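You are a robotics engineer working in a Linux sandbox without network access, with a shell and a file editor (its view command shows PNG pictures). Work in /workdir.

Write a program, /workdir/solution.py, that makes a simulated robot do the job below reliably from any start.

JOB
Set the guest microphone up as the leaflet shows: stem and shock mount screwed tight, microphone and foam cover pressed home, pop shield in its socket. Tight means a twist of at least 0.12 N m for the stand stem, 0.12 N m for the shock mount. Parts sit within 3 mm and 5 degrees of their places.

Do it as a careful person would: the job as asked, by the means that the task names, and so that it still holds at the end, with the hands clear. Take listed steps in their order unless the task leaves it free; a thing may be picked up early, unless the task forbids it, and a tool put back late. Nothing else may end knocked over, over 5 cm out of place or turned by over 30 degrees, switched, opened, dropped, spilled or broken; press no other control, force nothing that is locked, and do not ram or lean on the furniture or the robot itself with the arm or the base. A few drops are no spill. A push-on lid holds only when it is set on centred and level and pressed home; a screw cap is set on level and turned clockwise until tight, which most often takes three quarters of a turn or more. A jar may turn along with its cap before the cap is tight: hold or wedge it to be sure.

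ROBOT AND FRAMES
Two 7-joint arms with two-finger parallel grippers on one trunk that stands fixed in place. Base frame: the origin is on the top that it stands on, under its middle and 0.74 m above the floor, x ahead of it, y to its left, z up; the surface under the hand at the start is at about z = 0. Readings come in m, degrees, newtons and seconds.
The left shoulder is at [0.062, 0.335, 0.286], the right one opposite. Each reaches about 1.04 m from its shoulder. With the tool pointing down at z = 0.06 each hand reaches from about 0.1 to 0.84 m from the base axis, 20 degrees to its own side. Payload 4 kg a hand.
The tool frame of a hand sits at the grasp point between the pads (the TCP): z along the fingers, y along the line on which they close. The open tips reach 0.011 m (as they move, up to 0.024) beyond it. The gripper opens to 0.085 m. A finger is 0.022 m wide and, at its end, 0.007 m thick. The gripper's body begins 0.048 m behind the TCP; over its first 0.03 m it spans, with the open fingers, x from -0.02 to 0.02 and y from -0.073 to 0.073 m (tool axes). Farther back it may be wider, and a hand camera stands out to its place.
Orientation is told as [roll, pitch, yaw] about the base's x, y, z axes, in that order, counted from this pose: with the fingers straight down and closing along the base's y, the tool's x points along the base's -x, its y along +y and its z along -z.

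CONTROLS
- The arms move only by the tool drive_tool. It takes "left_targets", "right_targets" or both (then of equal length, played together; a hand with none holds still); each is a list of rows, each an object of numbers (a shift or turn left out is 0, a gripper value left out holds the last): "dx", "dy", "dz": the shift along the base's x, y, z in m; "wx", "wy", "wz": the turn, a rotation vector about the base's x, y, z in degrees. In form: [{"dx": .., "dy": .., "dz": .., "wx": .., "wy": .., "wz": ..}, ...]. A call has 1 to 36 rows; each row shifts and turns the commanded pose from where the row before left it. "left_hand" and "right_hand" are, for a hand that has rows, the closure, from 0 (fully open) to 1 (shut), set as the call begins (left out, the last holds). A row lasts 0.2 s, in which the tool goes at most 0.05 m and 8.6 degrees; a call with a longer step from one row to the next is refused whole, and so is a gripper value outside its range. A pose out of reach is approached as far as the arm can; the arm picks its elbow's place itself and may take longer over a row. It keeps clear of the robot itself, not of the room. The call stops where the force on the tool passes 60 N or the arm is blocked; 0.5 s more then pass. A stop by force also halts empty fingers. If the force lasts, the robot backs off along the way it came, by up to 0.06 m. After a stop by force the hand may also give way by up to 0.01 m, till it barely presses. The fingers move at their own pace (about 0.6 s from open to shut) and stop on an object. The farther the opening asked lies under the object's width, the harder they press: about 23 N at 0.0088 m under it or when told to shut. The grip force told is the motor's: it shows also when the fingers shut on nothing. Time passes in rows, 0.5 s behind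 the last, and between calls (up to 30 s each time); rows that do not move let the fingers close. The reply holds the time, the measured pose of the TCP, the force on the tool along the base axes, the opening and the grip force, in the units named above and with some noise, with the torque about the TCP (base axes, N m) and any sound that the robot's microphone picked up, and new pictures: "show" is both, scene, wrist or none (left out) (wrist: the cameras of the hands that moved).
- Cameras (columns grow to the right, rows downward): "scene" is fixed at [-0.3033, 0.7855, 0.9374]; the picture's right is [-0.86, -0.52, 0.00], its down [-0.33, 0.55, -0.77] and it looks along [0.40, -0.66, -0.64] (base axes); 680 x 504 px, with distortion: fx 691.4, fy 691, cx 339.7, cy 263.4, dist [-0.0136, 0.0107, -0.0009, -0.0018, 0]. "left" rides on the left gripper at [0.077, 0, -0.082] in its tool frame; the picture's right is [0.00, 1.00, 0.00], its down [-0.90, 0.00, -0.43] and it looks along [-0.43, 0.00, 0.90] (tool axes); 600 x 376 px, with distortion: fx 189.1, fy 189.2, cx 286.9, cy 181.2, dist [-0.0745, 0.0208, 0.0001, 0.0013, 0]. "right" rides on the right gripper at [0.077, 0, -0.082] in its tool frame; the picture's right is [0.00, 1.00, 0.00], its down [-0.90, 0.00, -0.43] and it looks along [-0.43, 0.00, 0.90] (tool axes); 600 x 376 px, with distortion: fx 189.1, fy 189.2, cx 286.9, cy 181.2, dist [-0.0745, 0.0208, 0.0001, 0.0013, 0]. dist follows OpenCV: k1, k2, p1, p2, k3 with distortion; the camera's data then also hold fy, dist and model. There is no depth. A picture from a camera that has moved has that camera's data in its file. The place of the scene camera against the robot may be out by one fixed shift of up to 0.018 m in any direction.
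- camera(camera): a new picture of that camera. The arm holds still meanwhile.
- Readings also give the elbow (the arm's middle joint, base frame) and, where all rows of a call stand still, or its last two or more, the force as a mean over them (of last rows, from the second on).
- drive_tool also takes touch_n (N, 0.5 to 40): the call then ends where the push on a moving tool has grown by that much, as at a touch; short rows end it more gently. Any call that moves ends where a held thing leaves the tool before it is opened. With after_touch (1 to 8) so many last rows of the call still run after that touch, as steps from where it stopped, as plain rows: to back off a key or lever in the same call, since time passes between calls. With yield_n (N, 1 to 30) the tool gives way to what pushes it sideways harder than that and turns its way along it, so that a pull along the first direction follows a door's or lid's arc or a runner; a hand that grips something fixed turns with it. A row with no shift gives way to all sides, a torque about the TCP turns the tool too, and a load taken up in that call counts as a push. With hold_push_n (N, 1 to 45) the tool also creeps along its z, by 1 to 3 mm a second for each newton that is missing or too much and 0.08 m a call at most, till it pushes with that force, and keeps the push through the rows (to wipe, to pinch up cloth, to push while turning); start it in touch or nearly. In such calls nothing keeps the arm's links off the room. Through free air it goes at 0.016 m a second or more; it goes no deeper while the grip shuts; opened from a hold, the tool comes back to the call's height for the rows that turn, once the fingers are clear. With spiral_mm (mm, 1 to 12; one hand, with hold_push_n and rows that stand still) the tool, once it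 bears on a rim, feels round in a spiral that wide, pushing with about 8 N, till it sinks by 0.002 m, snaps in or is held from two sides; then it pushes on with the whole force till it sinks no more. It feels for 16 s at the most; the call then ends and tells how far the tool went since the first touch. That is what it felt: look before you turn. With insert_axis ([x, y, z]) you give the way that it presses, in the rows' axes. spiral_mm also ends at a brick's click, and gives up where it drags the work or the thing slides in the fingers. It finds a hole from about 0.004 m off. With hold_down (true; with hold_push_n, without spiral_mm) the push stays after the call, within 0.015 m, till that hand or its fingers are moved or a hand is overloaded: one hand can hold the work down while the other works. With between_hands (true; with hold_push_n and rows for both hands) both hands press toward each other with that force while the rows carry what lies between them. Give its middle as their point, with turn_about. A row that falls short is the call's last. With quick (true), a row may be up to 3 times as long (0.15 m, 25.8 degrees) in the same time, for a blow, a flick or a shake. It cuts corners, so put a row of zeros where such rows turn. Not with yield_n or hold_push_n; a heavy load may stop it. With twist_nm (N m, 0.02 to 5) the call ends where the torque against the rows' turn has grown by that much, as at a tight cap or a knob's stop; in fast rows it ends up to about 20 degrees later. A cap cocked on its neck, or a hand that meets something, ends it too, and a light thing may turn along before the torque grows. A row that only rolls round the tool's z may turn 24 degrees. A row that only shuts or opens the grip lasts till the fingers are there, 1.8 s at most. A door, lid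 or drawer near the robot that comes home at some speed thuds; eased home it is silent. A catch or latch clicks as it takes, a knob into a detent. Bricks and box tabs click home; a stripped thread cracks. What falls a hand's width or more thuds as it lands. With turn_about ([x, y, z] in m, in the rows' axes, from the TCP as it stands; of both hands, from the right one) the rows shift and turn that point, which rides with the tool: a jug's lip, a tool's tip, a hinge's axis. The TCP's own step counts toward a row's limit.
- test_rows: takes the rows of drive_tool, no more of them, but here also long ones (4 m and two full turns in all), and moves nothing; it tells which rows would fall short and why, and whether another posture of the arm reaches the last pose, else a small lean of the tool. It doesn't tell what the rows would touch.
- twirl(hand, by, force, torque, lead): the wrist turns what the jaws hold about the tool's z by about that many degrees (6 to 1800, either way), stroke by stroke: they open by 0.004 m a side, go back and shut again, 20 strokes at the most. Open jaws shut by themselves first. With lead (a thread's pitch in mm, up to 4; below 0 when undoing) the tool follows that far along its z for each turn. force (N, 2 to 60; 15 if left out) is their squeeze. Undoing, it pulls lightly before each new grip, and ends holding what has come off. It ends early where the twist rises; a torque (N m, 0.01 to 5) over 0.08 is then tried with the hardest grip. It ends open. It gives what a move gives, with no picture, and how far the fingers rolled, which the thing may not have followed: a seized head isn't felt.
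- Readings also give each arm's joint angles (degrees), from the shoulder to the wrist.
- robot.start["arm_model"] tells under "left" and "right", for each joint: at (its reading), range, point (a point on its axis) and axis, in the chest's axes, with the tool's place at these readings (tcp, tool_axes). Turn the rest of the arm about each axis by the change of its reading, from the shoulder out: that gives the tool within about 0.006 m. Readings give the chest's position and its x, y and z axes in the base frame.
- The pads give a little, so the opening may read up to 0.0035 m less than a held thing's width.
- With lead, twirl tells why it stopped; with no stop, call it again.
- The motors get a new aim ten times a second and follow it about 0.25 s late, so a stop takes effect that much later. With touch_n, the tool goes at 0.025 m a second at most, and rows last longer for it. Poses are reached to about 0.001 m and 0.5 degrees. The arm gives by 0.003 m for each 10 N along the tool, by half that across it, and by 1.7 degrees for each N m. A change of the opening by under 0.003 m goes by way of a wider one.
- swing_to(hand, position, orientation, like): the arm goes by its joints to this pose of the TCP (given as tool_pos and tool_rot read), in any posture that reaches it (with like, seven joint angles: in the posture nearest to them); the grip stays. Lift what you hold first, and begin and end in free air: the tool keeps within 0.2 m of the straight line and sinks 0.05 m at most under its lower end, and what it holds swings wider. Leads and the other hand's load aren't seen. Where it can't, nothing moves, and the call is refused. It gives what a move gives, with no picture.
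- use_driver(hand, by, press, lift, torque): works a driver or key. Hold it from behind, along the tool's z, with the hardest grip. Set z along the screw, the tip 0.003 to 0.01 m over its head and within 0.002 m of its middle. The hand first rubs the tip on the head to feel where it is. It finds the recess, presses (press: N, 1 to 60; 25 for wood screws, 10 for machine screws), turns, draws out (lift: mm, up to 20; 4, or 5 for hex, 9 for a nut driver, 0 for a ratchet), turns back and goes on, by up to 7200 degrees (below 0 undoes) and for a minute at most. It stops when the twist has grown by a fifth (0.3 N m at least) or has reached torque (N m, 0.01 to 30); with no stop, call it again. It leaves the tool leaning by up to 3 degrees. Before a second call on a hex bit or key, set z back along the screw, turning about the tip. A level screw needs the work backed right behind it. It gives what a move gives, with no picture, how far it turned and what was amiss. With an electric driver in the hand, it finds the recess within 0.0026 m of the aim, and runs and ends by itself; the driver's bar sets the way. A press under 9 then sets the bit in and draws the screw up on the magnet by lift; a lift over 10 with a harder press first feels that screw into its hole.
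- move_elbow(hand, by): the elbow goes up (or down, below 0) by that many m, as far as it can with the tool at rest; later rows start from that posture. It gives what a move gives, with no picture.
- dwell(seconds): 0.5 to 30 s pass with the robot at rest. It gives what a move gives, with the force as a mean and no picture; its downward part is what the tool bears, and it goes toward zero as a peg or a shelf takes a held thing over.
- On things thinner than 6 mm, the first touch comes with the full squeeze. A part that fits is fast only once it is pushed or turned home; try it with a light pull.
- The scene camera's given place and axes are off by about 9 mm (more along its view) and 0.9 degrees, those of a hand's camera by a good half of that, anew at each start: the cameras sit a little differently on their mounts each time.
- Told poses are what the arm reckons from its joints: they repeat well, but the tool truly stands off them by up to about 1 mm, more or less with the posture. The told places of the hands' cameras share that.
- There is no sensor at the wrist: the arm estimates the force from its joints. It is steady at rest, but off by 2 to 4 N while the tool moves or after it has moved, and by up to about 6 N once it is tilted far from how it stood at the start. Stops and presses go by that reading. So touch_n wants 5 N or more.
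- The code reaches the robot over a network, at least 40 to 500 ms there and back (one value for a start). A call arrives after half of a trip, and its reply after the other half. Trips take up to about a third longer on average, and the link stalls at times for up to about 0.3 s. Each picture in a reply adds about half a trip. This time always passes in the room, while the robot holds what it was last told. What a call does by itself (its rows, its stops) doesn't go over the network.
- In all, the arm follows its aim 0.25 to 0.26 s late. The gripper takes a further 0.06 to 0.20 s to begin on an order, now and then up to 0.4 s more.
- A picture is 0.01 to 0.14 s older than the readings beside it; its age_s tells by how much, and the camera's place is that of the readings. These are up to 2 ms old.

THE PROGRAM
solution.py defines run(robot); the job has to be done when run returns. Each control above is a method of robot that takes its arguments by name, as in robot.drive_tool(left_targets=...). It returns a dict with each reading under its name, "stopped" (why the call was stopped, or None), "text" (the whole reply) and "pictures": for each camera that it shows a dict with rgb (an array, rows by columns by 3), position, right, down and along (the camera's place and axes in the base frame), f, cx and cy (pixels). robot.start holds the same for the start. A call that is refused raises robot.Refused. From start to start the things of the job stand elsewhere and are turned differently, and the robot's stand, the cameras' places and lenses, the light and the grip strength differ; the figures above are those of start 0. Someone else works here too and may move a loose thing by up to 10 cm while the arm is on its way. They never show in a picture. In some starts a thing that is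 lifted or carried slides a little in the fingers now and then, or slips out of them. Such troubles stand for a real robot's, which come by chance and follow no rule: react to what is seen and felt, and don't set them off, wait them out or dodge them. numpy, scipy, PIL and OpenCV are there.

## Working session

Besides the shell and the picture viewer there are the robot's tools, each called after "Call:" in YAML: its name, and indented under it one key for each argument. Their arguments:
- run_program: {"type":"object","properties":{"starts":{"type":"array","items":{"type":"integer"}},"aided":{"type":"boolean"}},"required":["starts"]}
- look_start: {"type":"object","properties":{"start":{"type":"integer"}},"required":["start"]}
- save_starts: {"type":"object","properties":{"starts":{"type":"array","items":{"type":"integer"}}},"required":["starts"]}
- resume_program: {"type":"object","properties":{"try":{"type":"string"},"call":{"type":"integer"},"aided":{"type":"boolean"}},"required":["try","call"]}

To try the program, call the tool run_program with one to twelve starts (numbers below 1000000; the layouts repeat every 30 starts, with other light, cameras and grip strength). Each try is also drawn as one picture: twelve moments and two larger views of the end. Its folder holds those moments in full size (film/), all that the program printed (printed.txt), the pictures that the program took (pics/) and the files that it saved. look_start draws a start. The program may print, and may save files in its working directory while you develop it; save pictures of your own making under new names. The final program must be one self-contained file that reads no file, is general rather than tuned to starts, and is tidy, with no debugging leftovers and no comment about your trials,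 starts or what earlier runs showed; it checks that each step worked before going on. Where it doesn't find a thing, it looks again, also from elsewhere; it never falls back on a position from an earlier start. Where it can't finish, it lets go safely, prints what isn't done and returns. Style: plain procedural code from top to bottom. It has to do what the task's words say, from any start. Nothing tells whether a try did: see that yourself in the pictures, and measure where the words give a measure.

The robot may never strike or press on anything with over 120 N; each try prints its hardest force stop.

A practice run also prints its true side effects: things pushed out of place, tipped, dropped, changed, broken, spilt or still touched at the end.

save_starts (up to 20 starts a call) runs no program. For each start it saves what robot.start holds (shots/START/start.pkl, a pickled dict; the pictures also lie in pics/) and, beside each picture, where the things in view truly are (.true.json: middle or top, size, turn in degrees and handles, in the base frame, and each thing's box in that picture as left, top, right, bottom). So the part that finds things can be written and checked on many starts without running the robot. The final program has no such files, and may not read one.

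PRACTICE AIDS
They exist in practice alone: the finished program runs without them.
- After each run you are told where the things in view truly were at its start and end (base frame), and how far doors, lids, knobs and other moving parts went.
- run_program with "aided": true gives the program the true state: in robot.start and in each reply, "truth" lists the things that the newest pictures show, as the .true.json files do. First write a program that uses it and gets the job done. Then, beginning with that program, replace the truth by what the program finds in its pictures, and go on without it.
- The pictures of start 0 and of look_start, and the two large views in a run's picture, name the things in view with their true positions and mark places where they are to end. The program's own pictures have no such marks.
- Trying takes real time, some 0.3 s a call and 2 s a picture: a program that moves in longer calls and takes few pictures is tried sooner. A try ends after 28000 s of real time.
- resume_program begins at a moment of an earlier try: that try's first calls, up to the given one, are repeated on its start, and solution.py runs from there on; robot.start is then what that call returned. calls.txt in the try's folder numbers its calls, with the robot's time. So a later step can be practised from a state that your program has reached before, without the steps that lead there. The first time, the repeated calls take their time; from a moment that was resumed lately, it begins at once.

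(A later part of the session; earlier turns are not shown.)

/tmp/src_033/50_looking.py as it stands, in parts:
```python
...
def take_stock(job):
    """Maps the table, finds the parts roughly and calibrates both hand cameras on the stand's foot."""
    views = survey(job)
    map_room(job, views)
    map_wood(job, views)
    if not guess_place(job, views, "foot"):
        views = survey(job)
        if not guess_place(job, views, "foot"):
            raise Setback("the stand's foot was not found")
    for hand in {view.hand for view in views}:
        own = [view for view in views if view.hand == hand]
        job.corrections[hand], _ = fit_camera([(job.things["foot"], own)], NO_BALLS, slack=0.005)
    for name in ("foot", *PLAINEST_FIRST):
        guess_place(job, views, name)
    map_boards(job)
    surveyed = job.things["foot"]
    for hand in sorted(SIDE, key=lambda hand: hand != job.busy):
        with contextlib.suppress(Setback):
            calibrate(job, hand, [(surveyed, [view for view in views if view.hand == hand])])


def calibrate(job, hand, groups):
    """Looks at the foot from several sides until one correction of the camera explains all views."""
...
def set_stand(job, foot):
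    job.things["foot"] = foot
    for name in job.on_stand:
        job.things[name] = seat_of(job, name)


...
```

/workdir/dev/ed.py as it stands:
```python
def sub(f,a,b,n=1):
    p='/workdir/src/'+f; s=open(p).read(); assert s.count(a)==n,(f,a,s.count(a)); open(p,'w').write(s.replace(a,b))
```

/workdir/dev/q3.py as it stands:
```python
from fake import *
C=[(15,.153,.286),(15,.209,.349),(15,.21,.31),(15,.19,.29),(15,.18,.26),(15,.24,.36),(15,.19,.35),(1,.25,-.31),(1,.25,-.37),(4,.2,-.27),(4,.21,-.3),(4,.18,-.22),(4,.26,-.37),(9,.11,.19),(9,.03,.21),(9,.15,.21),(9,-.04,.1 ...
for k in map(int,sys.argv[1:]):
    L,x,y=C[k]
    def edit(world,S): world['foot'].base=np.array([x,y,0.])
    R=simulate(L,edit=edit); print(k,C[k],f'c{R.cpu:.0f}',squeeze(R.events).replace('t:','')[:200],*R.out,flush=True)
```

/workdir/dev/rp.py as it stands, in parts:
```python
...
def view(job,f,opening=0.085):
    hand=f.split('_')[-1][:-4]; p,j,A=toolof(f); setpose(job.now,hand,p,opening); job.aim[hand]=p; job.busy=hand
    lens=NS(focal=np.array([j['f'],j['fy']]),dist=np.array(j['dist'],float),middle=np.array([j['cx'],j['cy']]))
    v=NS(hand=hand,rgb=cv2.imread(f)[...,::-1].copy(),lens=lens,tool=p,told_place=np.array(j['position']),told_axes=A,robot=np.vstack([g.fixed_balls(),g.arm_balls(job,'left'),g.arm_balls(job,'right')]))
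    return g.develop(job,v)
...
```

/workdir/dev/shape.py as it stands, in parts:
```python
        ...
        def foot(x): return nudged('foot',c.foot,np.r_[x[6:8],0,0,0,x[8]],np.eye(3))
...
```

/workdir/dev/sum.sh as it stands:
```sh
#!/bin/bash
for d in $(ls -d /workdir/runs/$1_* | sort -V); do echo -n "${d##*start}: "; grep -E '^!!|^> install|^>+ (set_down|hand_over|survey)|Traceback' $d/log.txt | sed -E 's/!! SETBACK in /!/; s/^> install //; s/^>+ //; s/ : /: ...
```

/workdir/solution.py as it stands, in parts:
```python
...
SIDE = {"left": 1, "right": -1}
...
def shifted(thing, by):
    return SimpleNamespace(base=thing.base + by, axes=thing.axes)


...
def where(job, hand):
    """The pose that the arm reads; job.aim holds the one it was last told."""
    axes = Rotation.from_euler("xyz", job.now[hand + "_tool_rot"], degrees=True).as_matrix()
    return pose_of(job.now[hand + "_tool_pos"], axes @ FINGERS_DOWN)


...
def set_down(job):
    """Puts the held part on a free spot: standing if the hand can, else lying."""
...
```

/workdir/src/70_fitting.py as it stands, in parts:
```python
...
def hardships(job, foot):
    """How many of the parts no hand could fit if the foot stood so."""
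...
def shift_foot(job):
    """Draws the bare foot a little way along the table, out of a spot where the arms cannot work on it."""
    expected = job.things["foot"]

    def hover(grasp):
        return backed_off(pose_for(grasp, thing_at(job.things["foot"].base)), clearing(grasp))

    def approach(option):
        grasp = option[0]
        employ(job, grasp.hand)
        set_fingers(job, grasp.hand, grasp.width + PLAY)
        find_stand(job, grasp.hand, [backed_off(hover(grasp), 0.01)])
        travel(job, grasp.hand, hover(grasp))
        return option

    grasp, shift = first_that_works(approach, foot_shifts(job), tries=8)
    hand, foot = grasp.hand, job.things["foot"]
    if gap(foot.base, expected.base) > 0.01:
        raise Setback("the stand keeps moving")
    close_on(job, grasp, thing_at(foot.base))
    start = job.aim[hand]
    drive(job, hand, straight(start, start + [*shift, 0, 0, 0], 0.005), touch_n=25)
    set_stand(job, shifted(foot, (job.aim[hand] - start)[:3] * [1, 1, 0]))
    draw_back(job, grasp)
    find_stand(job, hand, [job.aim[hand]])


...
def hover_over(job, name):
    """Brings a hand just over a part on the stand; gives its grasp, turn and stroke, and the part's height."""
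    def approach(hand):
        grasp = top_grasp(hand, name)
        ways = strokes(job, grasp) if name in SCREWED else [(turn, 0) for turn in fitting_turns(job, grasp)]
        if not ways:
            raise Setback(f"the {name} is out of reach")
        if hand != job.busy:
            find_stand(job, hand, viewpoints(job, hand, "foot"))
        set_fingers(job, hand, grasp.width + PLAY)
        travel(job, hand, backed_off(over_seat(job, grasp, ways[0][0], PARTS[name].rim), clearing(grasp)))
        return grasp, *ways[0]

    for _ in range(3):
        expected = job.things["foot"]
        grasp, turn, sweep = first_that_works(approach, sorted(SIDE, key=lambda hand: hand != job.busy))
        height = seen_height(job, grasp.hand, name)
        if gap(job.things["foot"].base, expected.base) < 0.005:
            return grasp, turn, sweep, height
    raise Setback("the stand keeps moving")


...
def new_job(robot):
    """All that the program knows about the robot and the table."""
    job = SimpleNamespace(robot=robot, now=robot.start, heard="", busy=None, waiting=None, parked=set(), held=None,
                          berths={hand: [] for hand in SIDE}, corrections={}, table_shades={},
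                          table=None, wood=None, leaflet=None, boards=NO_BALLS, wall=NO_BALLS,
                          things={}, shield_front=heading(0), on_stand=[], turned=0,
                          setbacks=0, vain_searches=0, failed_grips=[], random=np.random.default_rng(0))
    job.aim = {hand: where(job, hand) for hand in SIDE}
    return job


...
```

```bash
cd /workdir; W=1500 dev/sum.sh 035; sed -n '/^> install stem/,$p' runs/035_start75/log.txt | grep -v 'swing\|move_' | cut -c1-205 | head -120
```

```text
75: survey; !travel right:: arm was blocked; commanded pose is now measu; !find_stand right:no way to do it within reach; stem; set_down; !hover_over stem:stem is out of reach; stem; !hover_over stem:stem is out of reach; stem; !hover_over stem:stem is out of reach; stem; !hover_over stem:stem is out of reach; stem; !hover_over stem:stem is out of reach; stem; !hover_over stem:stem is out of reach; stem; !hover_over stem:stem is out of reach; stem; !hover_over stem:stem is out of reach; stem; !hover_over stem:stem is out of reach; stem; !hover_over stem:stem is out of reach; stem; !hover_over stem:stem is out of reach; stem; !hover_over stem:stem is out of reach; stem; !hover_over stem:stem is out of reach; stem; !hover_over stem:stem is out of reach
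> install stem
67 [495.1] drive l {rows: (13,[0.0014,0.0245,0.202,0.0,0.0,-55.0])} -> p[0.177,0.276,0.4193] r[0.1,-0.1,64.6] F[-0.8,0.0,0.0] M[-0.04,-0.21,0.05] o0.0853 j[26,-25,0,104,0,102,90]  {'stops so far': 1}
68 [496.7] drive l {rows: (2,[0.0,0.0,0.0,0.0,0.0,0.0]),left_hand: 1.0} -> p[0.1767,0.2757,0.4193] r[0.1,0.0,64.4] F[-1.5,-0.2,0.5] M[-0.01,-0.3,0.06] o0.0 j[26,-25,0,104,0,102,90]  {'stops so far': 1}
74 [517.3] drive r {rows: (2,[0.0,0.0,0.0,0.0,0.0,0.0]),right_hand: 0.0} -> p[0.178,-0.275,0.4197] r[0.2,-0.1,-64.8] F[-0.7,-1.1,0.7] M[0.12,-0.01,0.07] o0.0853 j[25,-25,0,104,0,101,90]  {'stops so far': 1
75 [518.9] drive r {rows: (2,[0.0,0.0,0.0,0.0,0.0,0.0]),right_hand: 0.694} -> p[0.1779,-0.275,0.4196] r[0.2,-0.1,-64.8] F[-0.8,-1.0,0.8] M[0.12,-0.04,0.06] o0.0258 j[25,-25,0,104,0,101,90]  {'stops so far'
77 [527.5] drive r {rows: (36,[-0.016,0.5223,-0.2635,-9.6,17.0,-170.5])} -> p[0.1618,0.2463,0.1572] r[0.0,-29.4,124.5] F[-0.1,-1.3,0.4] M[0.04,0.07,-0.25] o0.0258 j[56,37,-17,93,-24,36,-107]  {'stops so fa
78 [529.6] drive r {rows: (4,[0.003,0.0231,-0.072,0.7,0.4,-4.7])} -> p[0.1641,0.2696,0.0846] r[0.0,-30.1,119.9] F[0.4,-1.4,0.6] M[0.07,-0.05,-0.13] o0.0258 j[57,46,-18,94,-26,24,-106]  {'stops so far': 1}
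80 [531.7] drive r {rows: (1,[0.0,0.0,0.0,0.0,0.0,0.0]),show: wrist} -> p[0.1643,0.2696,0.0847] r[0.0,-30.1,119.9] F[0.1,-0.6,0.3] M[0.06,0.04,-0.12] o0.0258 j[62,45,-10,94,-37,27,-97]  {'stops so far': 1}
  = stand_in True mid[0.1572,0.2789,0.019] z0.0000 y-139.9 t0.0 q0.87 TRUE [0.153,0.286,0.019] y-140.0 t0 z0.0 cpu0.0
82 [532.8] drive r {rows: (1,[0.0018,-0.003,-0.0087,0.0,0.0,0.0])} -> p[0.1668,0.2675,0.0761] r[0.0,-30.1,119.8] F[0.5,-0.4,0.7] M[-0.11,0.15,-0.03] o0.0258 j[61,46,-11,95,-38,26,-96]  {'stops so far': 1}
83 [533.5] drive r {rows: (1,[0.0,0.0,0.0,0.0,0.0,0.0])} -> p[0.1667,0.2675,0.0757] r[0.0,-30.1,119.9] F[0.7,-0.5,0.8] M[-0.1,0.14,-0.05] o0.0258 j[61,46,-11,95,-38,26,-96]  {'stops so far': 1}
84 [535.3] drive r {rows: (6,[-0.0063,0.0108,-0.0217,0.0,0.0,0.0]),touch_n: 9} -> p[0.16,0.2782,0.054] r[0.0,-30.1,119.9] F[-0.1,-0.4,0.2] M[-0.11,0.11,-0.16] o0.0258 j[62,49,-12,94,-38,23,-95]  {'stops so
85 [536.7] drive r {rows: (2,[0.0,0.0,0.0,0.0,0.0,0.0]),right_hand: 1.0} -> p[0.1618,0.2785,0.0538] r[-0.2,-30.1,119.2] F[2.6,1.3,0.3] M[0.16,0.06,-0.21] o0.0092 j[62,49,-12,94,-38,23,-96]  {'stops so far'
86 [539.0] drive r {rows: (9,[0.037,0.0153,0.0,0.0,0.0,0.0]),touch_n: 25} -> p[0.188,0.2913,0.0538] r[0.8,-29.8,119.8] F[-7.3,-4.4,1.8] M[-0.16,0.14,-0.08] o0.0092 j[61,51,-10,88,-36,29,-96]  {'stops so fa
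87 [541.0] drive r {rows: (2,[0.0,0.0,0.0,0.0,0.0,0.0]),right_hand: 0.694} -> p[0.1879,0.2913,0.0537] r[0.8,-29.8,119.8] F[0.0,-0.7,-0.8] M[0.02,-0.01,-0.12] o0.0258 j[61,51,-10,88,-36,29,-96]  {'stops so 
88 [542.2] drive r {rows: (3,[0.0063,-0.0108,0.0217,0.0,0.0,0.0])} -> p[0.2038,0.2827,0.0766] r[0.0,-30.0,119.7] F[0.4,-1.1,-1.6] M[0.16,0.18,-0.2] o0.0258 j[60,48,-9,89,-36,31,-96]  {'stops so far': 1}
90 [543.0] drive r {rows: (1,[0.0,0.0,0.0,0.0,0.0,0.0])} -> p[0.2039,0.2828,0.0758] r[0.1,-29.9,119.7] F[0.2,-1.2,-1.4] M[0.17,0.15,-0.2] o0.0258 j[60,48,-9,89,-36,31,-96]  {'stops so far': 1}
91 [543.7] drive r {rows: (1,[0.0,0.0,0.0,0.0,0.0,0.0]),show: wrist} -> p[0.2039,0.2828,0.0759] r[0.1,-29.9,119.7] F[0.1,-1.2,-1.6] M[0.19,0.14,-0.2] o0.0258 j[60,48,-9,89,-36,31,-96]  {'stops so far': 1}
  = recognise foot mid[0.1826,0.2911,0.019] z0.0000 y-140.1 t0.0 q0.83 TRUE [0.179,0.298,0.019] y-140.0 t0 z0.0 cpu3.3
  = stand_in True mid[0.1826,0.2911,0.019] z0.0000 y-139.9 t0.0 q0.80 TRUE [0.179,0.298,0.019] y-140.0 t0 z0.0 cpu3.4
92 [557.2] cpu12.5 drive r {rows: (2,[0.0,0.0,0.0,0.0,0.0,0.0]),right_hand: 0.694} -> p[0.2039,0.2828,0.0759] r[0.1,-29.9,119.7] F[0.2,-1.8,-1.6] M[0.23,0.14,-0.19] o0.0258 j[60,48,-9,89,-36,31,-96]  {'sto
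94 [558.1] drive r {rows: (1,[-0.0091,-0.0074,0.0087,0.0,0.0,0.0])} -> p[0.1946,0.2753,0.0849] r[0.0,-29.9,119.7] F[1.0,-0.3,-1.6] M[0.08,0.26,-0.02] o0.0258 j[60,46,-9,91,-36,30,-96]  {'stops so far': 1}
95 [558.8] drive r {rows: (1,[0.0,0.0,0.0,0.0,0.0,0.0]),show: wrist} -> p[0.1946,0.2756,0.0847] r[0.1,-29.9,119.7] F[0.7,-0.2,-1.6] M[0.13,0.23,-0.02] o0.0258 j[60,46,-9,91,-36,30,-96]  {'stops so far': 1}
  = stand_in True mid[0.1826,0.2912,0.019] z0.0000 y-139.9 t0.0 q0.83 TRUE [0.179,0.298,0.019] y-140.0 t0 z0.0 cpu0.0
97 [559.8] drive r {rows: (1,[-0.0024,0.0044,-0.0087,0.0,0.0,0.0])} -> p[0.1918,0.2794,0.0758] r[0.1,-29.9,119.7] F[0.2,-0.5,-0.1] M[0.12,0.12,-0.04] o0.0258 j[61,47,-9,90,-37,30,-96]  {'stops so far': 1}
98 [560.6] drive r {rows: (1,[-0.0,0.0,0.0,0.0,0.0,0.0])} -> p[0.192,0.2792,0.0759] r[0.0,-29.9,119.7] F[0.1,-0.4,0.0] M[0.11,0.11,-0.06] o0.0258 j[61,47,-9,90,-37,29,-96]  {'stops so far': 1}
99 [562.4] drive r {rows: (6,[-0.0063,0.0108,-0.0217,0.0,0.0,0.0]),touch_n: 9} -> p[0.1857,0.2903,0.0542] r[0.1,-29.9,119.7] F[0.4,-0.4,-1.1] M[0.1,0.19,-0.01] o0.0258 j[62,50,-10,89,-37,28,-96]  {'stops s
100 [563.7] drive r {rows: (2,[0.0,0.0,0.0,0.0,0.0,0.0]),right_hand: 1.0} -> p[0.1871,0.2909,0.0544] r[-0.2,-30.0,119.5] F[1.5,1.1,-1.4] M[0.06,0.22,-0.16] o0.0092 j[61,50,-10,89,-37,27,-96]  {'stops so fa
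101 [566.1] drive r {rows: (9,[0.04,0.0,0.0,0.0,0.0,0.0]),touch_n: 25} -> p[0.2185,0.2902,0.0541] r[0.8,-30.2,119.6] F[-7.1,-0.5,1.0] M[-0.16,0.24,-0.1] o0.0092 j[58,52,-9,86,-36,32,-94]  {'stops so far': 
102 [567.9] drive r {rows: (2,[0.0,0.0,0.0,0.0,0.0,0.0]),right_hand: 0.694} -> p[0.2185,0.2902,0.054] r[0.8,-30.2,119.6] F[-0.1,-0.5,0.4] M[-0.07,0.06,-0.09] o0.0258 j[58,52,-9,86,-36,32,-94]  {'stops so f
103 [569.0] drive r {rows: (3,[0.0063,-0.0108,0.0217,0.0,0.0,0.0])} -> p[0.2326,0.2792,0.0759] r[-0.1,-29.8,119.7] F[-1.0,-1.3,-0.9] M[0.11,0.0,-0.16] o0.0258 j[58,49,-8,86,-36,33,-94]  {'stops so far': 1}
105 [569.8] drive r {rows: (1,[-0.0,-0.0,0.0,0.0,0.0,0.0])} -> p[0.2322,0.2795,0.076] r[-0.1,-29.8,119.7] F[-1.1,-1.3,-0.6] M[0.09,-0.02,-0.14] o0.0258 j[58,49,-8,86,-36,34,-94]  {'stops so far': 1}
106 [570.6] drive r {rows: (1,[0.0,0.0,0.0,0.0,0.0,0.0]),show: wrist} -> p[0.2322,0.2794,0.0759] r[-0.1,-29.8,119.7] F[-0.8,-1.5,-0.7] M[0.12,0.01,-0.12] o0.0258 j[58,49,-8,86,-36,34,-94]  {'stops so far':
  = stand_in True mid[0.2132,0.29,0.019] z0.0000 y-139.9 t0.0 q0.78 TRUE [0.21,0.297,0.019] y-139.0 t0 z0.0 cpu0.1
>> fetch stem
>>> take stem
>>>> locate stem
108 [578.9] drive r {rows: (36,[-0.0251,-0.5457,0.3187,6.7,-18.2,160.4])} -> p[0.2069,-0.266,0.3951] r[0.1,-2.3,-80.1] F[0.2,-0.4,-0.9] M[0.0,0.17,-0.03] o0.0258 j[30,-21,2,106,3,95,71]  {'stops so far': 1
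109 [580.0] drive r {rows: (3,[-0.0292,-0.009,0.0257,2.4,0.8,14.6])} -> p[0.1772,-0.2757,0.4204] r[-0.2,-0.1,-65.5] F[0.8,-1.0,-1.9] M[0.22,0.16,-0.08] o0.0258 j[35,-25,4,104,2,102,84]  {'stops so far': 1}
110 [581.4] drive r {rows: (2,[0.0,0.0,0.0,0.0,0.0,0.0]),right_hand: 1.0} -> p[0.1774,-0.2757,0.4202] r[-0.3,-0.1,-65.5] F[0.9,-1.0,-1.8] M[0.23,0.2,-0.07] o0.0 j[35,-25,4,104,2,102,84]  {'stops so far': 1
116 [602.2] drive l {rows: (2,[0.0,0.0,0.0,0.0,0.0,0.0]),left_hand: 0.0} -> p[0.1777,0.2754,0.4198] r[0.0,-0.1,65.0] F[1.0,-1.0,1.5] M[0.17,0.13,0.07] o0.0853 j[26,-25,0,104,0,101,90]  {'stops so far': 1}
118 [610.1] drive l {rows: (36,[0.2281,-0.0137,-0.2094,-0.0,-0.0,120.9])} -> p[0.4054,0.2613,0.2104] r[0.1,-0.4,-174.0] F[-1.5,0.2,2.8] M[-0.18,-0.28,0.1] o0.0853 j[8,13,-3,111,1,56,-18]  {'stops so far': 
119 [613.8] drive l {rows: (16,[0.1042,0.0292,-0.093,0.0,-0.0,53.8])} -> p[0.5094,0.2912,0.1181] r[-0.1,0.1,-120.2] F[-0.9,-0.2,3.1] M[-0.03,-0.14,0.14] o0.0853 j[12,32,10,102,-7,47,-58]  {'stops so far': 
120 [614.6] drive l {rows: (1,[0.0,0.0,0.0,0.0,0.0,0.0]),show: wrist} -> p[0.5095,0.291,0.1184] r[0.0,0.1,-120.3] F[-0.6,0.1,3.1] M[-0.04,-0.13,0.1] o0.0853 j[12,32,10,102,-7,47,-58]  {'stops so far': 1}
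  = recognise stem mid[0.5336,0.3344,0.036] z0.0000 y0.0 t0.0 q0.74 TRUE [0.534,0.335,0.036] y176.0 t0 z0.0 cpu0.4
121 [617.1] cpu0.9 drive l {rows: (2,[0.0,0.0,0.0,0.0,0.0,0.0]),left_hand: 0.546} -> p[0.5095,0.291,0.1183] r[0.0,0.1,-120.3] F[-0.6,0.0,3.3] M[-0.04,-0.14,0.1] o0.0388 j[12,32,10,102,-7,47,-58]  {'stops s
123 [621.3] drive l {rows: (18,[0.0236,0.0435,-0.0069,0.0,0.0,-45.0])} -> p[0.5332,0.3341,0.1106] r[-0.1,-0.1,-165.1] F[-1.1,-0.4,2.7] M[0.07,-0.19,0.13] o0.0388 j[-1,35,0,97,0,48,-14]  {'stops so far': 1}
124 [622.1] drive l {rows: (1,[0.0,0.0,0.0,0.0,0.0,0.0]),show: wrist} -> p[0.5331,0.334,0.1111] r[-0.1,0.0,-165.1] F[-1.1,-0.2,2.6] M[0.06,-0.16,0.11] o0.0388 j[-1,35,0,97,0,48,-14]  {'stops so far': 1}
125 [623.0] drive l {rows: (1,[-0.0,-0.0002,-0.0,0.0,0.0,0.0])} -> p[0.5331,0.334,0.1111] r[-0.1,0.0,-165.1] F[-1.1,-0.1,2.6] M[0.02,-0.16,0.11] o0.0388 j[-1,35,0,97,0,48,-14]  {'stops so far': 1}
126 [626.4] drive l {rows: (14,[0.0,0.0,-0.0651,0.0,0.0,0.0]),touch_n: 9} -> p[0.5331,0.3343,0.0454] r[-0.1,0.0,-165.1] F[-0.8,-0.1,2.5] M[0.04,-0.27,0.13] o0.0388 j[-1,41,0,100,0,38,-14]  {'stops so far':
127 [627.5] drive l {rows: (2,[0.0,0.0,0.0,0.0,0.0,0.0]),left_hand: 1.0} -> p[0.5331,0.3344,0.0457] r[-0.1,0.0,-165.1] F[-0.9,0.5,2.7] M[0.05,-0.25,0.1] o0.0228 j[-1,41,0,100,0,38,-14]  {'stops so far': 1}
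128 [629.3] drive l {rows: (6,[0.0,0.0,0.045,0.0,0.0,0.0])} -> p[0.5336,0.334,0.091] r[-0.1,0.0,-165.1] F[-1.0,-0.3,1.0] M[0.03,-0.27,0.05] o0.0228 j[0,37,0,98,0,45,-14]  {'stops so far': 1}
  = take stem held stem base[0.0004,0.0,0.0454] axis[-0.0,-0.0,-1.0] mid[0.534,0.3341,0.0816] z0.0456 y0.0 t0.1 q-1.00 TRUE [0.534,0.334,0.082] y176.0 t0 z0.046 cpu1.2
>>> set_down
129 [630.2] drive l {rows: (1,[0.0,0.0,0.0,0.0,0.0,0.0]),show: wrist} -> p[0.5333,0.3342,0.0905] r[-0.1,0.0,-165.1] F[-0.9,-0.5,1.1] M[0.04,-0.22,0.11] o0.0228 j[0,37,0,98,0,45,-14]  {'stops so far': 1}
  = fit_held held stem base[-0.0001,0.001,0.0466] axis[-0.0,-0.0,-1.0] mid[0.5335,0.3332,0.0799] z0.0439 y0.0 t0.1 q-1.00 TRUE [0.534,0.334,0.081] y176.0 t0 z0.045 cpu0.3
131 [633.5] drive l {rows: (11,[-0.1337,-0.1132,-0.0084,0.0,0.0,-0.1])} -> p[0.3994,0.2211,0.082] r[-0.1,-0.1,-165.1] F[-1.1,-1.1,2.1] M[-0.03,-0.22,0.16] o0.0228 j[17,27,-1,121,1,32,-34]  {'stops so far':
132 [634.3] drive l {rows: (1,[0.0,0.0,0.0,0.0,0.0,0.0]),show: wrist} -> p[0.3995,0.2209,0.0825] r[-0.1,0.0,-165.1] F[-0.6,-1.2,1.8] M[-0.01,-0.13,0.16] o0.0228 j[17,27,-1,121,1,32,-34]  {'stops so far': 1
  = fit_held held stem base[-0.0003,0.0009,0.0468] axis[-0.0,-0.0,-1.0] mid[0.3994,0.22,0.0717] z0.0357 y0.0 t0.1 q-1.00 TRUE [0.401,0.221,0.073] y176.0 t0 z0.037 cpu0.2
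133 [635.9] drive l {rows: (3,[0.0002,-0.0001,-0.0228,0.0,0.0,0.0])} -> p[0.3997,0.2207,0.0588] r[-0.1,0.0,-165.1] F[-0.7,-1.4,2.2] M[0.04,-0.15,0.24] o0.0228 j[17,31,-1,122,1,27,-34]  {'stops so far': 1}
134 [638.2] drive l {rows: (9,[0.0,0.0,-0.0132,0.0,0.0,0.0]),touch_n: 6} -> p[0.3998,0.2205,0.0457] r[-0.1,0.0,-165.1] F[-1.4,-0.9,2.3] M[0.1,-0.18,0.31] o0.0228 j[17,32,-1,123,1,25,-34]  {'stops so far': 
135 [639.4] drive l {rows: (2,[0.0,0.0,0.0,0.0,0.0,0.0]),left_hand: 0.546} -> p[0.3998,0.2205,0.0457] r[-0.1,0.0,-165.1] F[-1.5,-0.9,3.0] M[0.1,-0.18,0.3] o0.0388 j[17,32,-1,123,1,25,-34]  {'stops so far':
136 [641.3] drive l {rows: (7,[0.0,-0.0,0.0633,0.0,0.0,0.0])} -> p[0.3996,0.2207,0.1091] r[-0.1,0.0,-165.1] F[-1.6,-0.9,2.0] M[0.2,-0.33,0.01] o0.0388 j[17,24,-1,120,1,37,-33]  {'stops so far': 1}
>>> take stem
>>>> locate stem
138 [643.4] drive l {rows: (7,[-0.052,-0.0009,0.0081,-0.0,-0.0,-14.9])} -> p[0.3469,0.2196,0.1163] r[-0.1,0.0,179.7] F[-1.6,-0.8,2.2] M[0.08,-0.16,0.18] o0.0388 j[17,18,-5,128,3,34,-24]  {'stops so far': 1
139 [644.1] drive l {rows: (1,[0.0,0.0,0.0,0.0,0.0,0.0]),show: wrist} -> p[0.3471,0.2196,0.1168] r[0.0,0.2,179.7] F[-1.3,-0.5,2.4] M[0.02,-0.13,0.15] o0.0388 j[17,18,-5,128,3,34,-24]  {'stops so far': 1}
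  = recognise stem mid[0.4007,0.2204,0.036] z0.0000 y0.0 t0.0 q0.83 TRUE [0.401,0.22,0.036] y176.0 t0 z0.0 cpu0.5
141 [653.1] drive l {rows: (36,[-0.1615,0.0516,0.2871,0.0,0.0,-108.9])} -> p[0.1859,0.2718,0.4052] r[0.0,0.3,70.6] F[-0.7,-0.7,0.1] M[0.15,-0.18,0.17] o0.0388 j[23,-24,0,106,0,98,86]  {'stops so far': 1}
142 [654.1] drive l {rows: (2,[-0.0087,0.0035,0.0159,0.0,0.0,-6.1])} -> p[0.1771,0.2745,0.4213] r[0.0,0.0,64.8] F[-0.1,-0.9,1.0] M[0.26,-0.07,0.04] o0.0388 j[25,-25,0,103,0,102,90]  {'stops so far': 1}
143 [655.4] drive l {rows: (2,[0.0,0.0,0.0,0.0,0.0,0.0]),left_hand: 1.0} -> p[0.177,0.2745,0.4212] r[0.0,0.0,64.8] F[-0.1,-0.6,1.4] M[0.21,-0.05,0.08] o0.0 j[25,-25,0,103,0,102,90]  {'stops so far': 1}
149 [675.9] drive r {rows: (2,[0.0,0.0,0.0,0.0,0.0,0.0]),right_hand: 0.0} -> p[0.1773,-0.2751,0.42] r[0.1,-0.1,-64.8] F[0.4,1.1,-1.9] M[-0.15,0.17,-0.09] o0.0853 j[26,-25,0,104,0,102,90]  {'stops so far': 
150 [677.2] drive r {rows: (2,[0.0,0.0,0.0,0.0,0.0,0.0]),right_hand: 0.546} -> p[0.1773,-0.275,0.4199] r[0.1,-0.1,-64.8] F[0.3,1.1,-2.0] M[-0.15,0.16,-0.09] o0.0384 j[26,-25,0,104,0,101,90]  {'stops so far
152 [685.2] drive r {rows: (36,[0.2233,0.4954,-0.2865,0.1,-0.0,-159.7])} -> p[0.4012,0.2206,0.1345] r[0.0,-0.2,135.2] F[-1.1,0.9,-2.0] M[-0.12,-0.02,0.02] o0.0384 j[59,55,2,50,-2,75,-102]  {'stops so far':
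153 [686.1] drive r {rows: (1,[0.0,0.0,-0.0235,0.0,0.0,0.0])} -> p[0.4004,0.2203,0.111] r[0.0,-0.2,135.3] F[-0.5,1.4,-1.2] M[-0.26,-0.06,0.06] o0.0384 j[59,56,2,53,-2,71,-102]  {'stops so far': 1}
154 [686.9] drive r {rows: (1,[0.0,0.0,0.0,0.0,0.0,0.0]),show: wrist} -> p[0.4005,0.2202,0.1111] r[0.0,-0.2,135.2] F[-0.4,1.5,-0.9] M[-0.27,-0.04,0.05] o0.0384 j[59,56,2,53,-2,71,-102]  {'stops so far': 1}
155 [687.9] drive r {rows: (1,[0.0025,-0.0043,-0.0,0.0,0.0,0.0])} -> p[0.4031,0.2158,0.1103] r[0.0,-0.2,135.2] F[-0.6,1.9,-0.8] M[-0.31,0.01,0.1] o0.0384 j[58,56,2,54,-2,71,-102]  {'stops so far': 1}
156 [691.2] drive r {rows: (14,[0.0,0.0,-0.0651,0.0,0.0,0.0]),touch_n: 9} -> p[0.4031,0.216,0.0445] r[0.0,-0.2,135.2] F[-1.0,0.8,-0.3] M[-0.16,-0.03,0.05] o0.0384 j[58,60,2,57,-2,63,-101]  {'stops so far':
157 [692.6] drive r {rows: (2,[0.0,0.0,0.0,0.0,0.0,0.0]),right_hand: 1.0} -> p[0.4033,0.2161,0.0448] r[0.1,-0.2,135.2] F[-1.6,0.2,0.0] M[-0.16,-0.04,0.06] o0.0228 j[58,60,2,57,-2,63,-101]  {'stops so far':
158 [694.5] drive r {rows: (6,[0.0,0.0,0.045,0.0,0.0,0.0])} -> p[0.4035,0.2166,0.0901] r[0.0,-0.2,135.2] F[-0.6,0.1,-1.2] M[-0.02,0.09,-0.05] o0.0228 j[58,57,2,55,-2,68,-101]  {'stops so far': 1}
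  = take stem held stem base[0.0001,0.0,0.0445] axis[-0.003,-0.0,-1.0] mid[0.4035,0.2166,0.0816] z0.0456 y-0.0 t0.0 q-1.00 TRUE [0.4,0.219,0.081] y175.0 t0 z0.045 cpu1.4
>> line_up
160 [702.3] drive r {rows: (35,[-0.2071,0.0031,0.0225,-0.0,0.2,120.3])} -> p[0.1959,0.2193,0.1131] r[-0.2,-0.1,-104.3] F[-1.1,-0.4,-2.5] M[0.08,-0.03,-0.06] o0.0228 j[62,48,-26,75,21,62,-15]  {'stops so fa
162 [704.1] drive r {rows: (1,[0.0,0.0,0.0,0.0,0.0,0.0]),show: wrist} -> p[0.196,0.2192,0.1128] r[-0.2,-0.2,-104.4] F[-1.5,0.2,-2.6] M[-0.03,-0.08,-0.03] o0.0228 j[65,47,-20,76,17,61,-12]  {'stops so far':
  = recognise foot None cpu2.9
  = stand_in False mid[0.2132,0.29,0.019] z0.0000 y-139.9 t0.0 q0.78 TRUE [0.21,0.297,0.019] y-139.0 t0 z0.0 cpu3.1
164 [710.4] drive r {rows: (12,[0.0451,0.0275,0.1705,-0.7,-0.4,44.7])} -> p[0.2418,0.2467,0.282] r[-0.2,0.1,-59.6] F[-1.0,0.7,-1.8] M[-0.11,-0.01,0.04] o0.0228 j[62,47,-31,45,22,92,37]  {'stops so far': 1}
166 [712.3] drive r {rows: (1,[0.0,0.0,0.0,0.0,0.0,0.0]),show: wrist} -> p[0.2419,0.2466,0.2828] r[-0.1,0.1,-59.7] F[-1.1,1.2,-1.3] M[-0.23,-0.02,-0.01] o0.0228 j[64,46,-24,45,17,92,40]  {'stops so far': 1
  = stand_in True mid[0.2097,0.3021,0.019] z0.0000 y-139.0 t0.0 q0.97 TRUE [0.21,0.297,0.019] y-139.0 t0 z0.0 cpu0.1
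168 [715.4] drive r {rows: (11,[-0.0475,-0.0157,-0.1705,0.5,0.6,-43.8])} -> p[0.1935,0.2306,0.1122] r[0.0,-0.4,-103.6] F[-0.5,0.5,-1.0] M[-0.11,0.11,-0.01] o0.0228 j[69,47,-14,73,12,62,-8]  {'stops so far'
169 [716.1] drive r {rows: (1,[0.0,0.0,0.0,0.0,0.0,0.0]),show: wrist} -> p[0.1937,0.2307,0.1125] r[0.0,-0.4,-103.6] F[-0.4,0.9,-0.7] M[-0.21,0.07,-0.07] o0.0228 j[69,47,-14,73,12,62,-8]  {'stops so far': 1
  = recognise foot None cpu2.0
  = stand_in False mid[0.2097,0.3021,0.019] z0.0000 y-139.0 t0.0 q0.97 TRUE [0.21,0.297,0.019] y-139.0 t0 z0.0 cpu2.2
171 [723.7] drive r {rows: (23,[0.063,0.0468,0.1705,-0.7,-2.7,73.8])} -> p[0.2567,0.2784,0.2832] r[0.0,0.2,-29.5] F[-0.4,1.7,-0.8] M[-0.26,0.08,-0.09] o0.0228 j[66,53,-24,30,19,99,72]  {'stops so far': 1}
172 [724.4] drive r {rows: (1,[0.0,0.0,0.0,0.0,0.0,0.0]),show: wrist} -> p[0.2571,0.2782,0.283] r[0.0,0.2,-29.6] F[-0.2,1.6,-1.0] M[-0.23,0.11,-0.1] o0.0228 j[66,53,-24,30,19,99,72]  {'stops so far': 1}
  = stand_in True mid[0.2075,0.3006,0.019] z0.0000 y-139.1 t0.0 q0.97 TRUE [0.21,0.297,0.019] y-139.0 t0 z0.0 cpu0.2
  = fit_held held stem base[0.003,0.0012,0.0345] axis[0.053,-0.0,-0.999] mid[0.2535,0.2816,0.2844] z0.2485 y-164.8 t2.8 q-1.00 TRUE [0.26,0.276,0.274] y10.0 t0 z0.238 cpu0.4
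174 [728.1] drive r {rows: (11,[-0.0471,0.0195,-0.1857,1.7,-1.2,-44.1])} -> p[0.2102,0.2977,0.0974] r[0.2,3.2,-73.4] F[-1.3,-0.6,-1.3] M[0.05,-0.1,-0.12] o0.0228 j[69,56,-16,59,14,64,23]  {'stops so far': 
175 [728.8] drive r {rows: (1,[0.0,0.0,0.0,0.0,0.0,0.0]),show: wrist} -> p[0.2099,0.2972,0.0971] r[0.1,3.1,-73.4] F[-1.1,-0.5,-2.3] M[0.03,-0.05,-0.09] o0.0228 j[69,56,-17,59,14,65,23]  {'stops so far': 1}
  = recognise foot None cpu2.0
  = stand_in False mid[0.2075,0.3006,0.019] z0.0000 y-139.1 t0.0 q0.97 TRUE [0.21,0.297,0.019] y-139.0 t0 z0.0 cpu2.2
177 [733.4] drive r {rows: (8,[-0.0068,-0.0745,0.005,0.7,-0.2,-20.0])} -> p[0.2031,0.2229,0.1025] r[0.0,3.0,-93.4] F[0.1,0.9,-0.6] M[-0.21,0.14,-0.13] o0.0228 j[68,45,-12,79,10,54,4]  {'stops so far': 1}
178 [734.2] drive r {rows: (1,[0.0,0.0,0.0,0.0,0.0,0.0]),show: wrist} -> p[0.2033,0.2229,0.1019] r[0.0,2.9,-93.4] F[-0.1,1.2,-0.7] M[-0.21,0.12,-0.15] o0.0228 j[68,45,-12,79,10,54,4]  {'stops so far': 1}
  = recognise foot None cpu2.1
  = stand_in False mid[0.2075,0.3006,0.019] z0.0000 y-139.1 t0.0 q0.97 TRUE [0.21,0.297,0.019] y-139.0 t0 z0.0 cpu2.3
180 [738.6] drive r {rows: (7,[0.0066,-0.0176,0.1807,-3.0,0.1,3.9])} -> p[0.21,0.2055,0.2832] r[0.0,-0.1,-89.7] F[-1.0,1.3,-1.5] M[-0.23,0.06,-0.04] o0.0228 j[67,36,-15,61,9,84,10]  {'stops so far': 1}
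181 [739.4] drive r {rows: (1,[0.0,0.0,0.0,0.0,0.0,0.0]),show: wrist} -> p[0.2101,0.2056,0.2827] r[0.0,-0.1,-89.7] F[-1.1,1.1,-1.4] M[-0.21,0.03,-0.02] o0.0228 j[67,36,-15,61,9,84,10]  {'stops so far': 1}
  = stand_in True mid[0.2126,0.3024,0.019] z0.0000 y-139.2 t0.0 q0.96 TRUE [0.21,0.297,0.019] y-139.0 t0 z0.0 cpu0.1
  = fit_held held stem base[-0.0064,0.0012,0.0514] axis[0.286,-0.0,-0.958] mid[0.2113,0.2094,0.2658] z0.2313 y136.3 t16.7 q-1.00 TRUE [0.21,0.202,0.274] y-50.0 t0 z0.238 cpu0.3
183 [742.3] drive r {rows: (9,[0.0033,0.0904,-0.1689,16.7,-1.3,-3.6])} -> p[0.213,0.2963,0.1132] r[0.2,16.4,-93.5] F[1.0,-0.5,-1.6] M[0.16,0.18,-0.03] o0.0228 j[67,46,-14,78,10,41,4]  {'stops so far': 1}
184 [743.1] drive r {rows: (1,[0.0,0.0,0.0,0.0,0.0,0.0]),show: wrist} -> p[0.2127,0.2961,0.1142] r[0.1,16.4,-93.5] F[0.5,-0.5,-1.8] M[0.19,0.1,-0.02] o0.0228 j[67,46,-14,78,10,41,4]  {'stops so far': 1}
  = recognise foot None cpu1.9
  = stand_in False mid[0.2126,0.3024,0.019] z0.0000 y-139.2 t0.0 q0.96 TRUE [0.21,0.297,0.019] y-139.0 t0 z0.0 cpu2.0
186 [746.7] drive r {rows: (3,[-0.0188,-0.0693,0.005,-0.0,0.0,-10.0])} -> p[0.1946,0.2266,0.1188] r[0.0,16.3,-103.7] F[0.3,1.1,-2.3] M[-0.08,0.14,-0.14] o0.0228 j[71,37,-8,95,10,32,-8]  {'stops so far': 1}
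187 [747.4] drive r {rows: (1,[0.0,0.0,0.0,0.0,0.0,0.0]),show: wrist} -> p[0.1946,0.2269,0.1191] r[0.1,16.4,-103.7] F[0.4,1.2,-1.7] M[-0.12,0.16,-0.1] o0.0228 j[71,37,-8,95,10,32,-8]  {'stops so far': 1}
  = recognise foot None cpu2.0
  = stand_in False mid[0.2126,0.3024,0.019] z0.0000 y-139.2 t0.0 q0.96 TRUE [0.21,0.297,0.019] y-139.0 t0 z0.0 cpu2.2
189 [755.2] drive r {rows: (24,[0.0656,0.0517,0.1639,-17.3,-3.3,73.5])} -> p[0.2592,0.2786,0.2828] r[0.1,0.0,-29.4] F[-0.1,1.0,-0.6] M[-0.2,0.11,-0.08] o0.0228 j[67,53,-20,30,16,99,74]  {'stops so far': 1}
190 [756.0] drive r {rows: (1,[0.0,0.0,0.0,0.0,0.0,0.0]),show: wrist} -> p[0.2596,0.2784,0.2833] r[0.1,0.1,-29.5] F[-0.5,1.1,-0.6] M[-0.21,0.04,-0.07] o0.0228 j[67,52,-20,30,16,99,74]  {'stops so far': 1}
  = stand_in True mid[0.2075,0.3004,0.019] z0.0000 y-139.1 t0.0 q0.96 TRUE [0.21,0.297,0.019] y-139.0 t0 z0.0 cpu0.1
```

```bash
cd /workdir/dev && python - <<'E'
from ed import sub
sub('50_looking.py','''    surveyed = job.things["foot"]
    for hand in sorted(SIDE, key=lambda hand: hand != job.busy):
        with contextlib.suppress(Setback):
            calibrate(job, hand, [(surveyed, [view for view in views if view.hand == hand])])
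''','''    job.uncalibrated = {hand: [(job.things["foot"], [view for view in views if view.hand == hand])] for hand in SIDE}
    calibrate_hands(job)


def calibrate_hands(job):
    """Calibrates the cameras that still need it, as far as they can get at the foot."""
    for hand in sorted(job.uncalibrated, key=lambda hand: hand != job.busy):
        with contextlib.suppress(Setback):
            calibrate(job, hand, job.uncalibrated[hand])
            del job.uncalibrated[hand]
''')
sub('70_fitting.py','''    for _ in range(3):
        if not job.on_stand and hardships(job, job.things["foot"]):
            if job.held:
                set_down(job)
            with contextlib.suppress(Setback):
                shift_foot(job)
''','''    for _ in range(4):
        if job.on_stand or not hardships(job, job.things["foot"]):
            break
        if job.held:
            set_down(job)
        with contextlib.suppress(Setback):
            shift_foot(job)
            calibrate_hands(job)
''')
sub('70_fitting.py','''berths={hand: [] for hand in SIDE}, corrections={}, table_shades={},''','''berths={hand: [] for hand in SIDE}, corrections={}, uncalibrated={}, table_shades={},''')
sub('70_fitting.py','''    set_stand(job, shifted(foot, (job.aim[hand] - start)[:3] * [1, 1, 0]))''','''    set_stand(job, shifted(foot, (where(job, hand) - start)[:3] * [1, 1, 0]))''')
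E
cd /workdir && python dev/build.py final && python dev/lint.py | grep -v 'unused local'; cd dev; T=100 ./par.sh q3.py 0 2 | cut -c1-200; T=100 ./par.sh fake.py 3 14 18 24 | cut -c1-200; cd ..; cp solution.py /tmp/solution_036.py; rm -rf /tmp/src_036; cp -r src /tmp/src_036; uptime; ps aux --sort=-%cpu | head -5 | cut -c1-150
```

```text
2426 lines
unused globals ['run']
long lines 0
0 (15, 0.153, 0.286) c23 FOOTR30 [0.19, 0.3] FOOTR30 [0.23, 0.32] stemL15/15 mountL15/15 micL15/15 foamR15/15 shieldL0/0
2 (15, 0.21, 0.31) c19 FOOTR30 [0.25, 0.29] stemL15/15 mountL15/15 micL15/15 foamR15/15 shieldL0/0
3 t551 cpu6 t:stemR0/0 t:mountR0/0 t:micL15/15 t:foamL0/0 t:shieldR0/0
18 t593 cpu4 t:stemR0/0 t:mountR0/0 t:micL15/15 t:foamL0/0 t:shieldR0/0
14 t570 cpu6 t:stemR15/15 t:mountR0/0 t:micL0/0 t:foamL0/0 t:shieldR0/0
24 t615 cpu4 t:stemL0/0 t:mountR0/0 t:micR0/0 t:foamL0/0 t:shieldR0/0
 04:36:44 up 21:10,  0 users,  load average: 0.83, 0.26, 0.19
USER       PID %CPU %MEM    VSZ   RSS TTY      STAT START   TIME COMMAND
root        51  0.7  0.0      0     0 ?        S    Dec23   9:59 [kswapd0]
root      8295  0.5  0.0      0     0 ?        I    Dec23   2:56 [kdamond.0]
root         1  0.4  0.3  67896 14852 ?        S<Ll Dec23   5:35 /process_api --firecracker-init --addr 0.0.0.0:2024 --max-ws-buffer-size 32768 --bloc
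```

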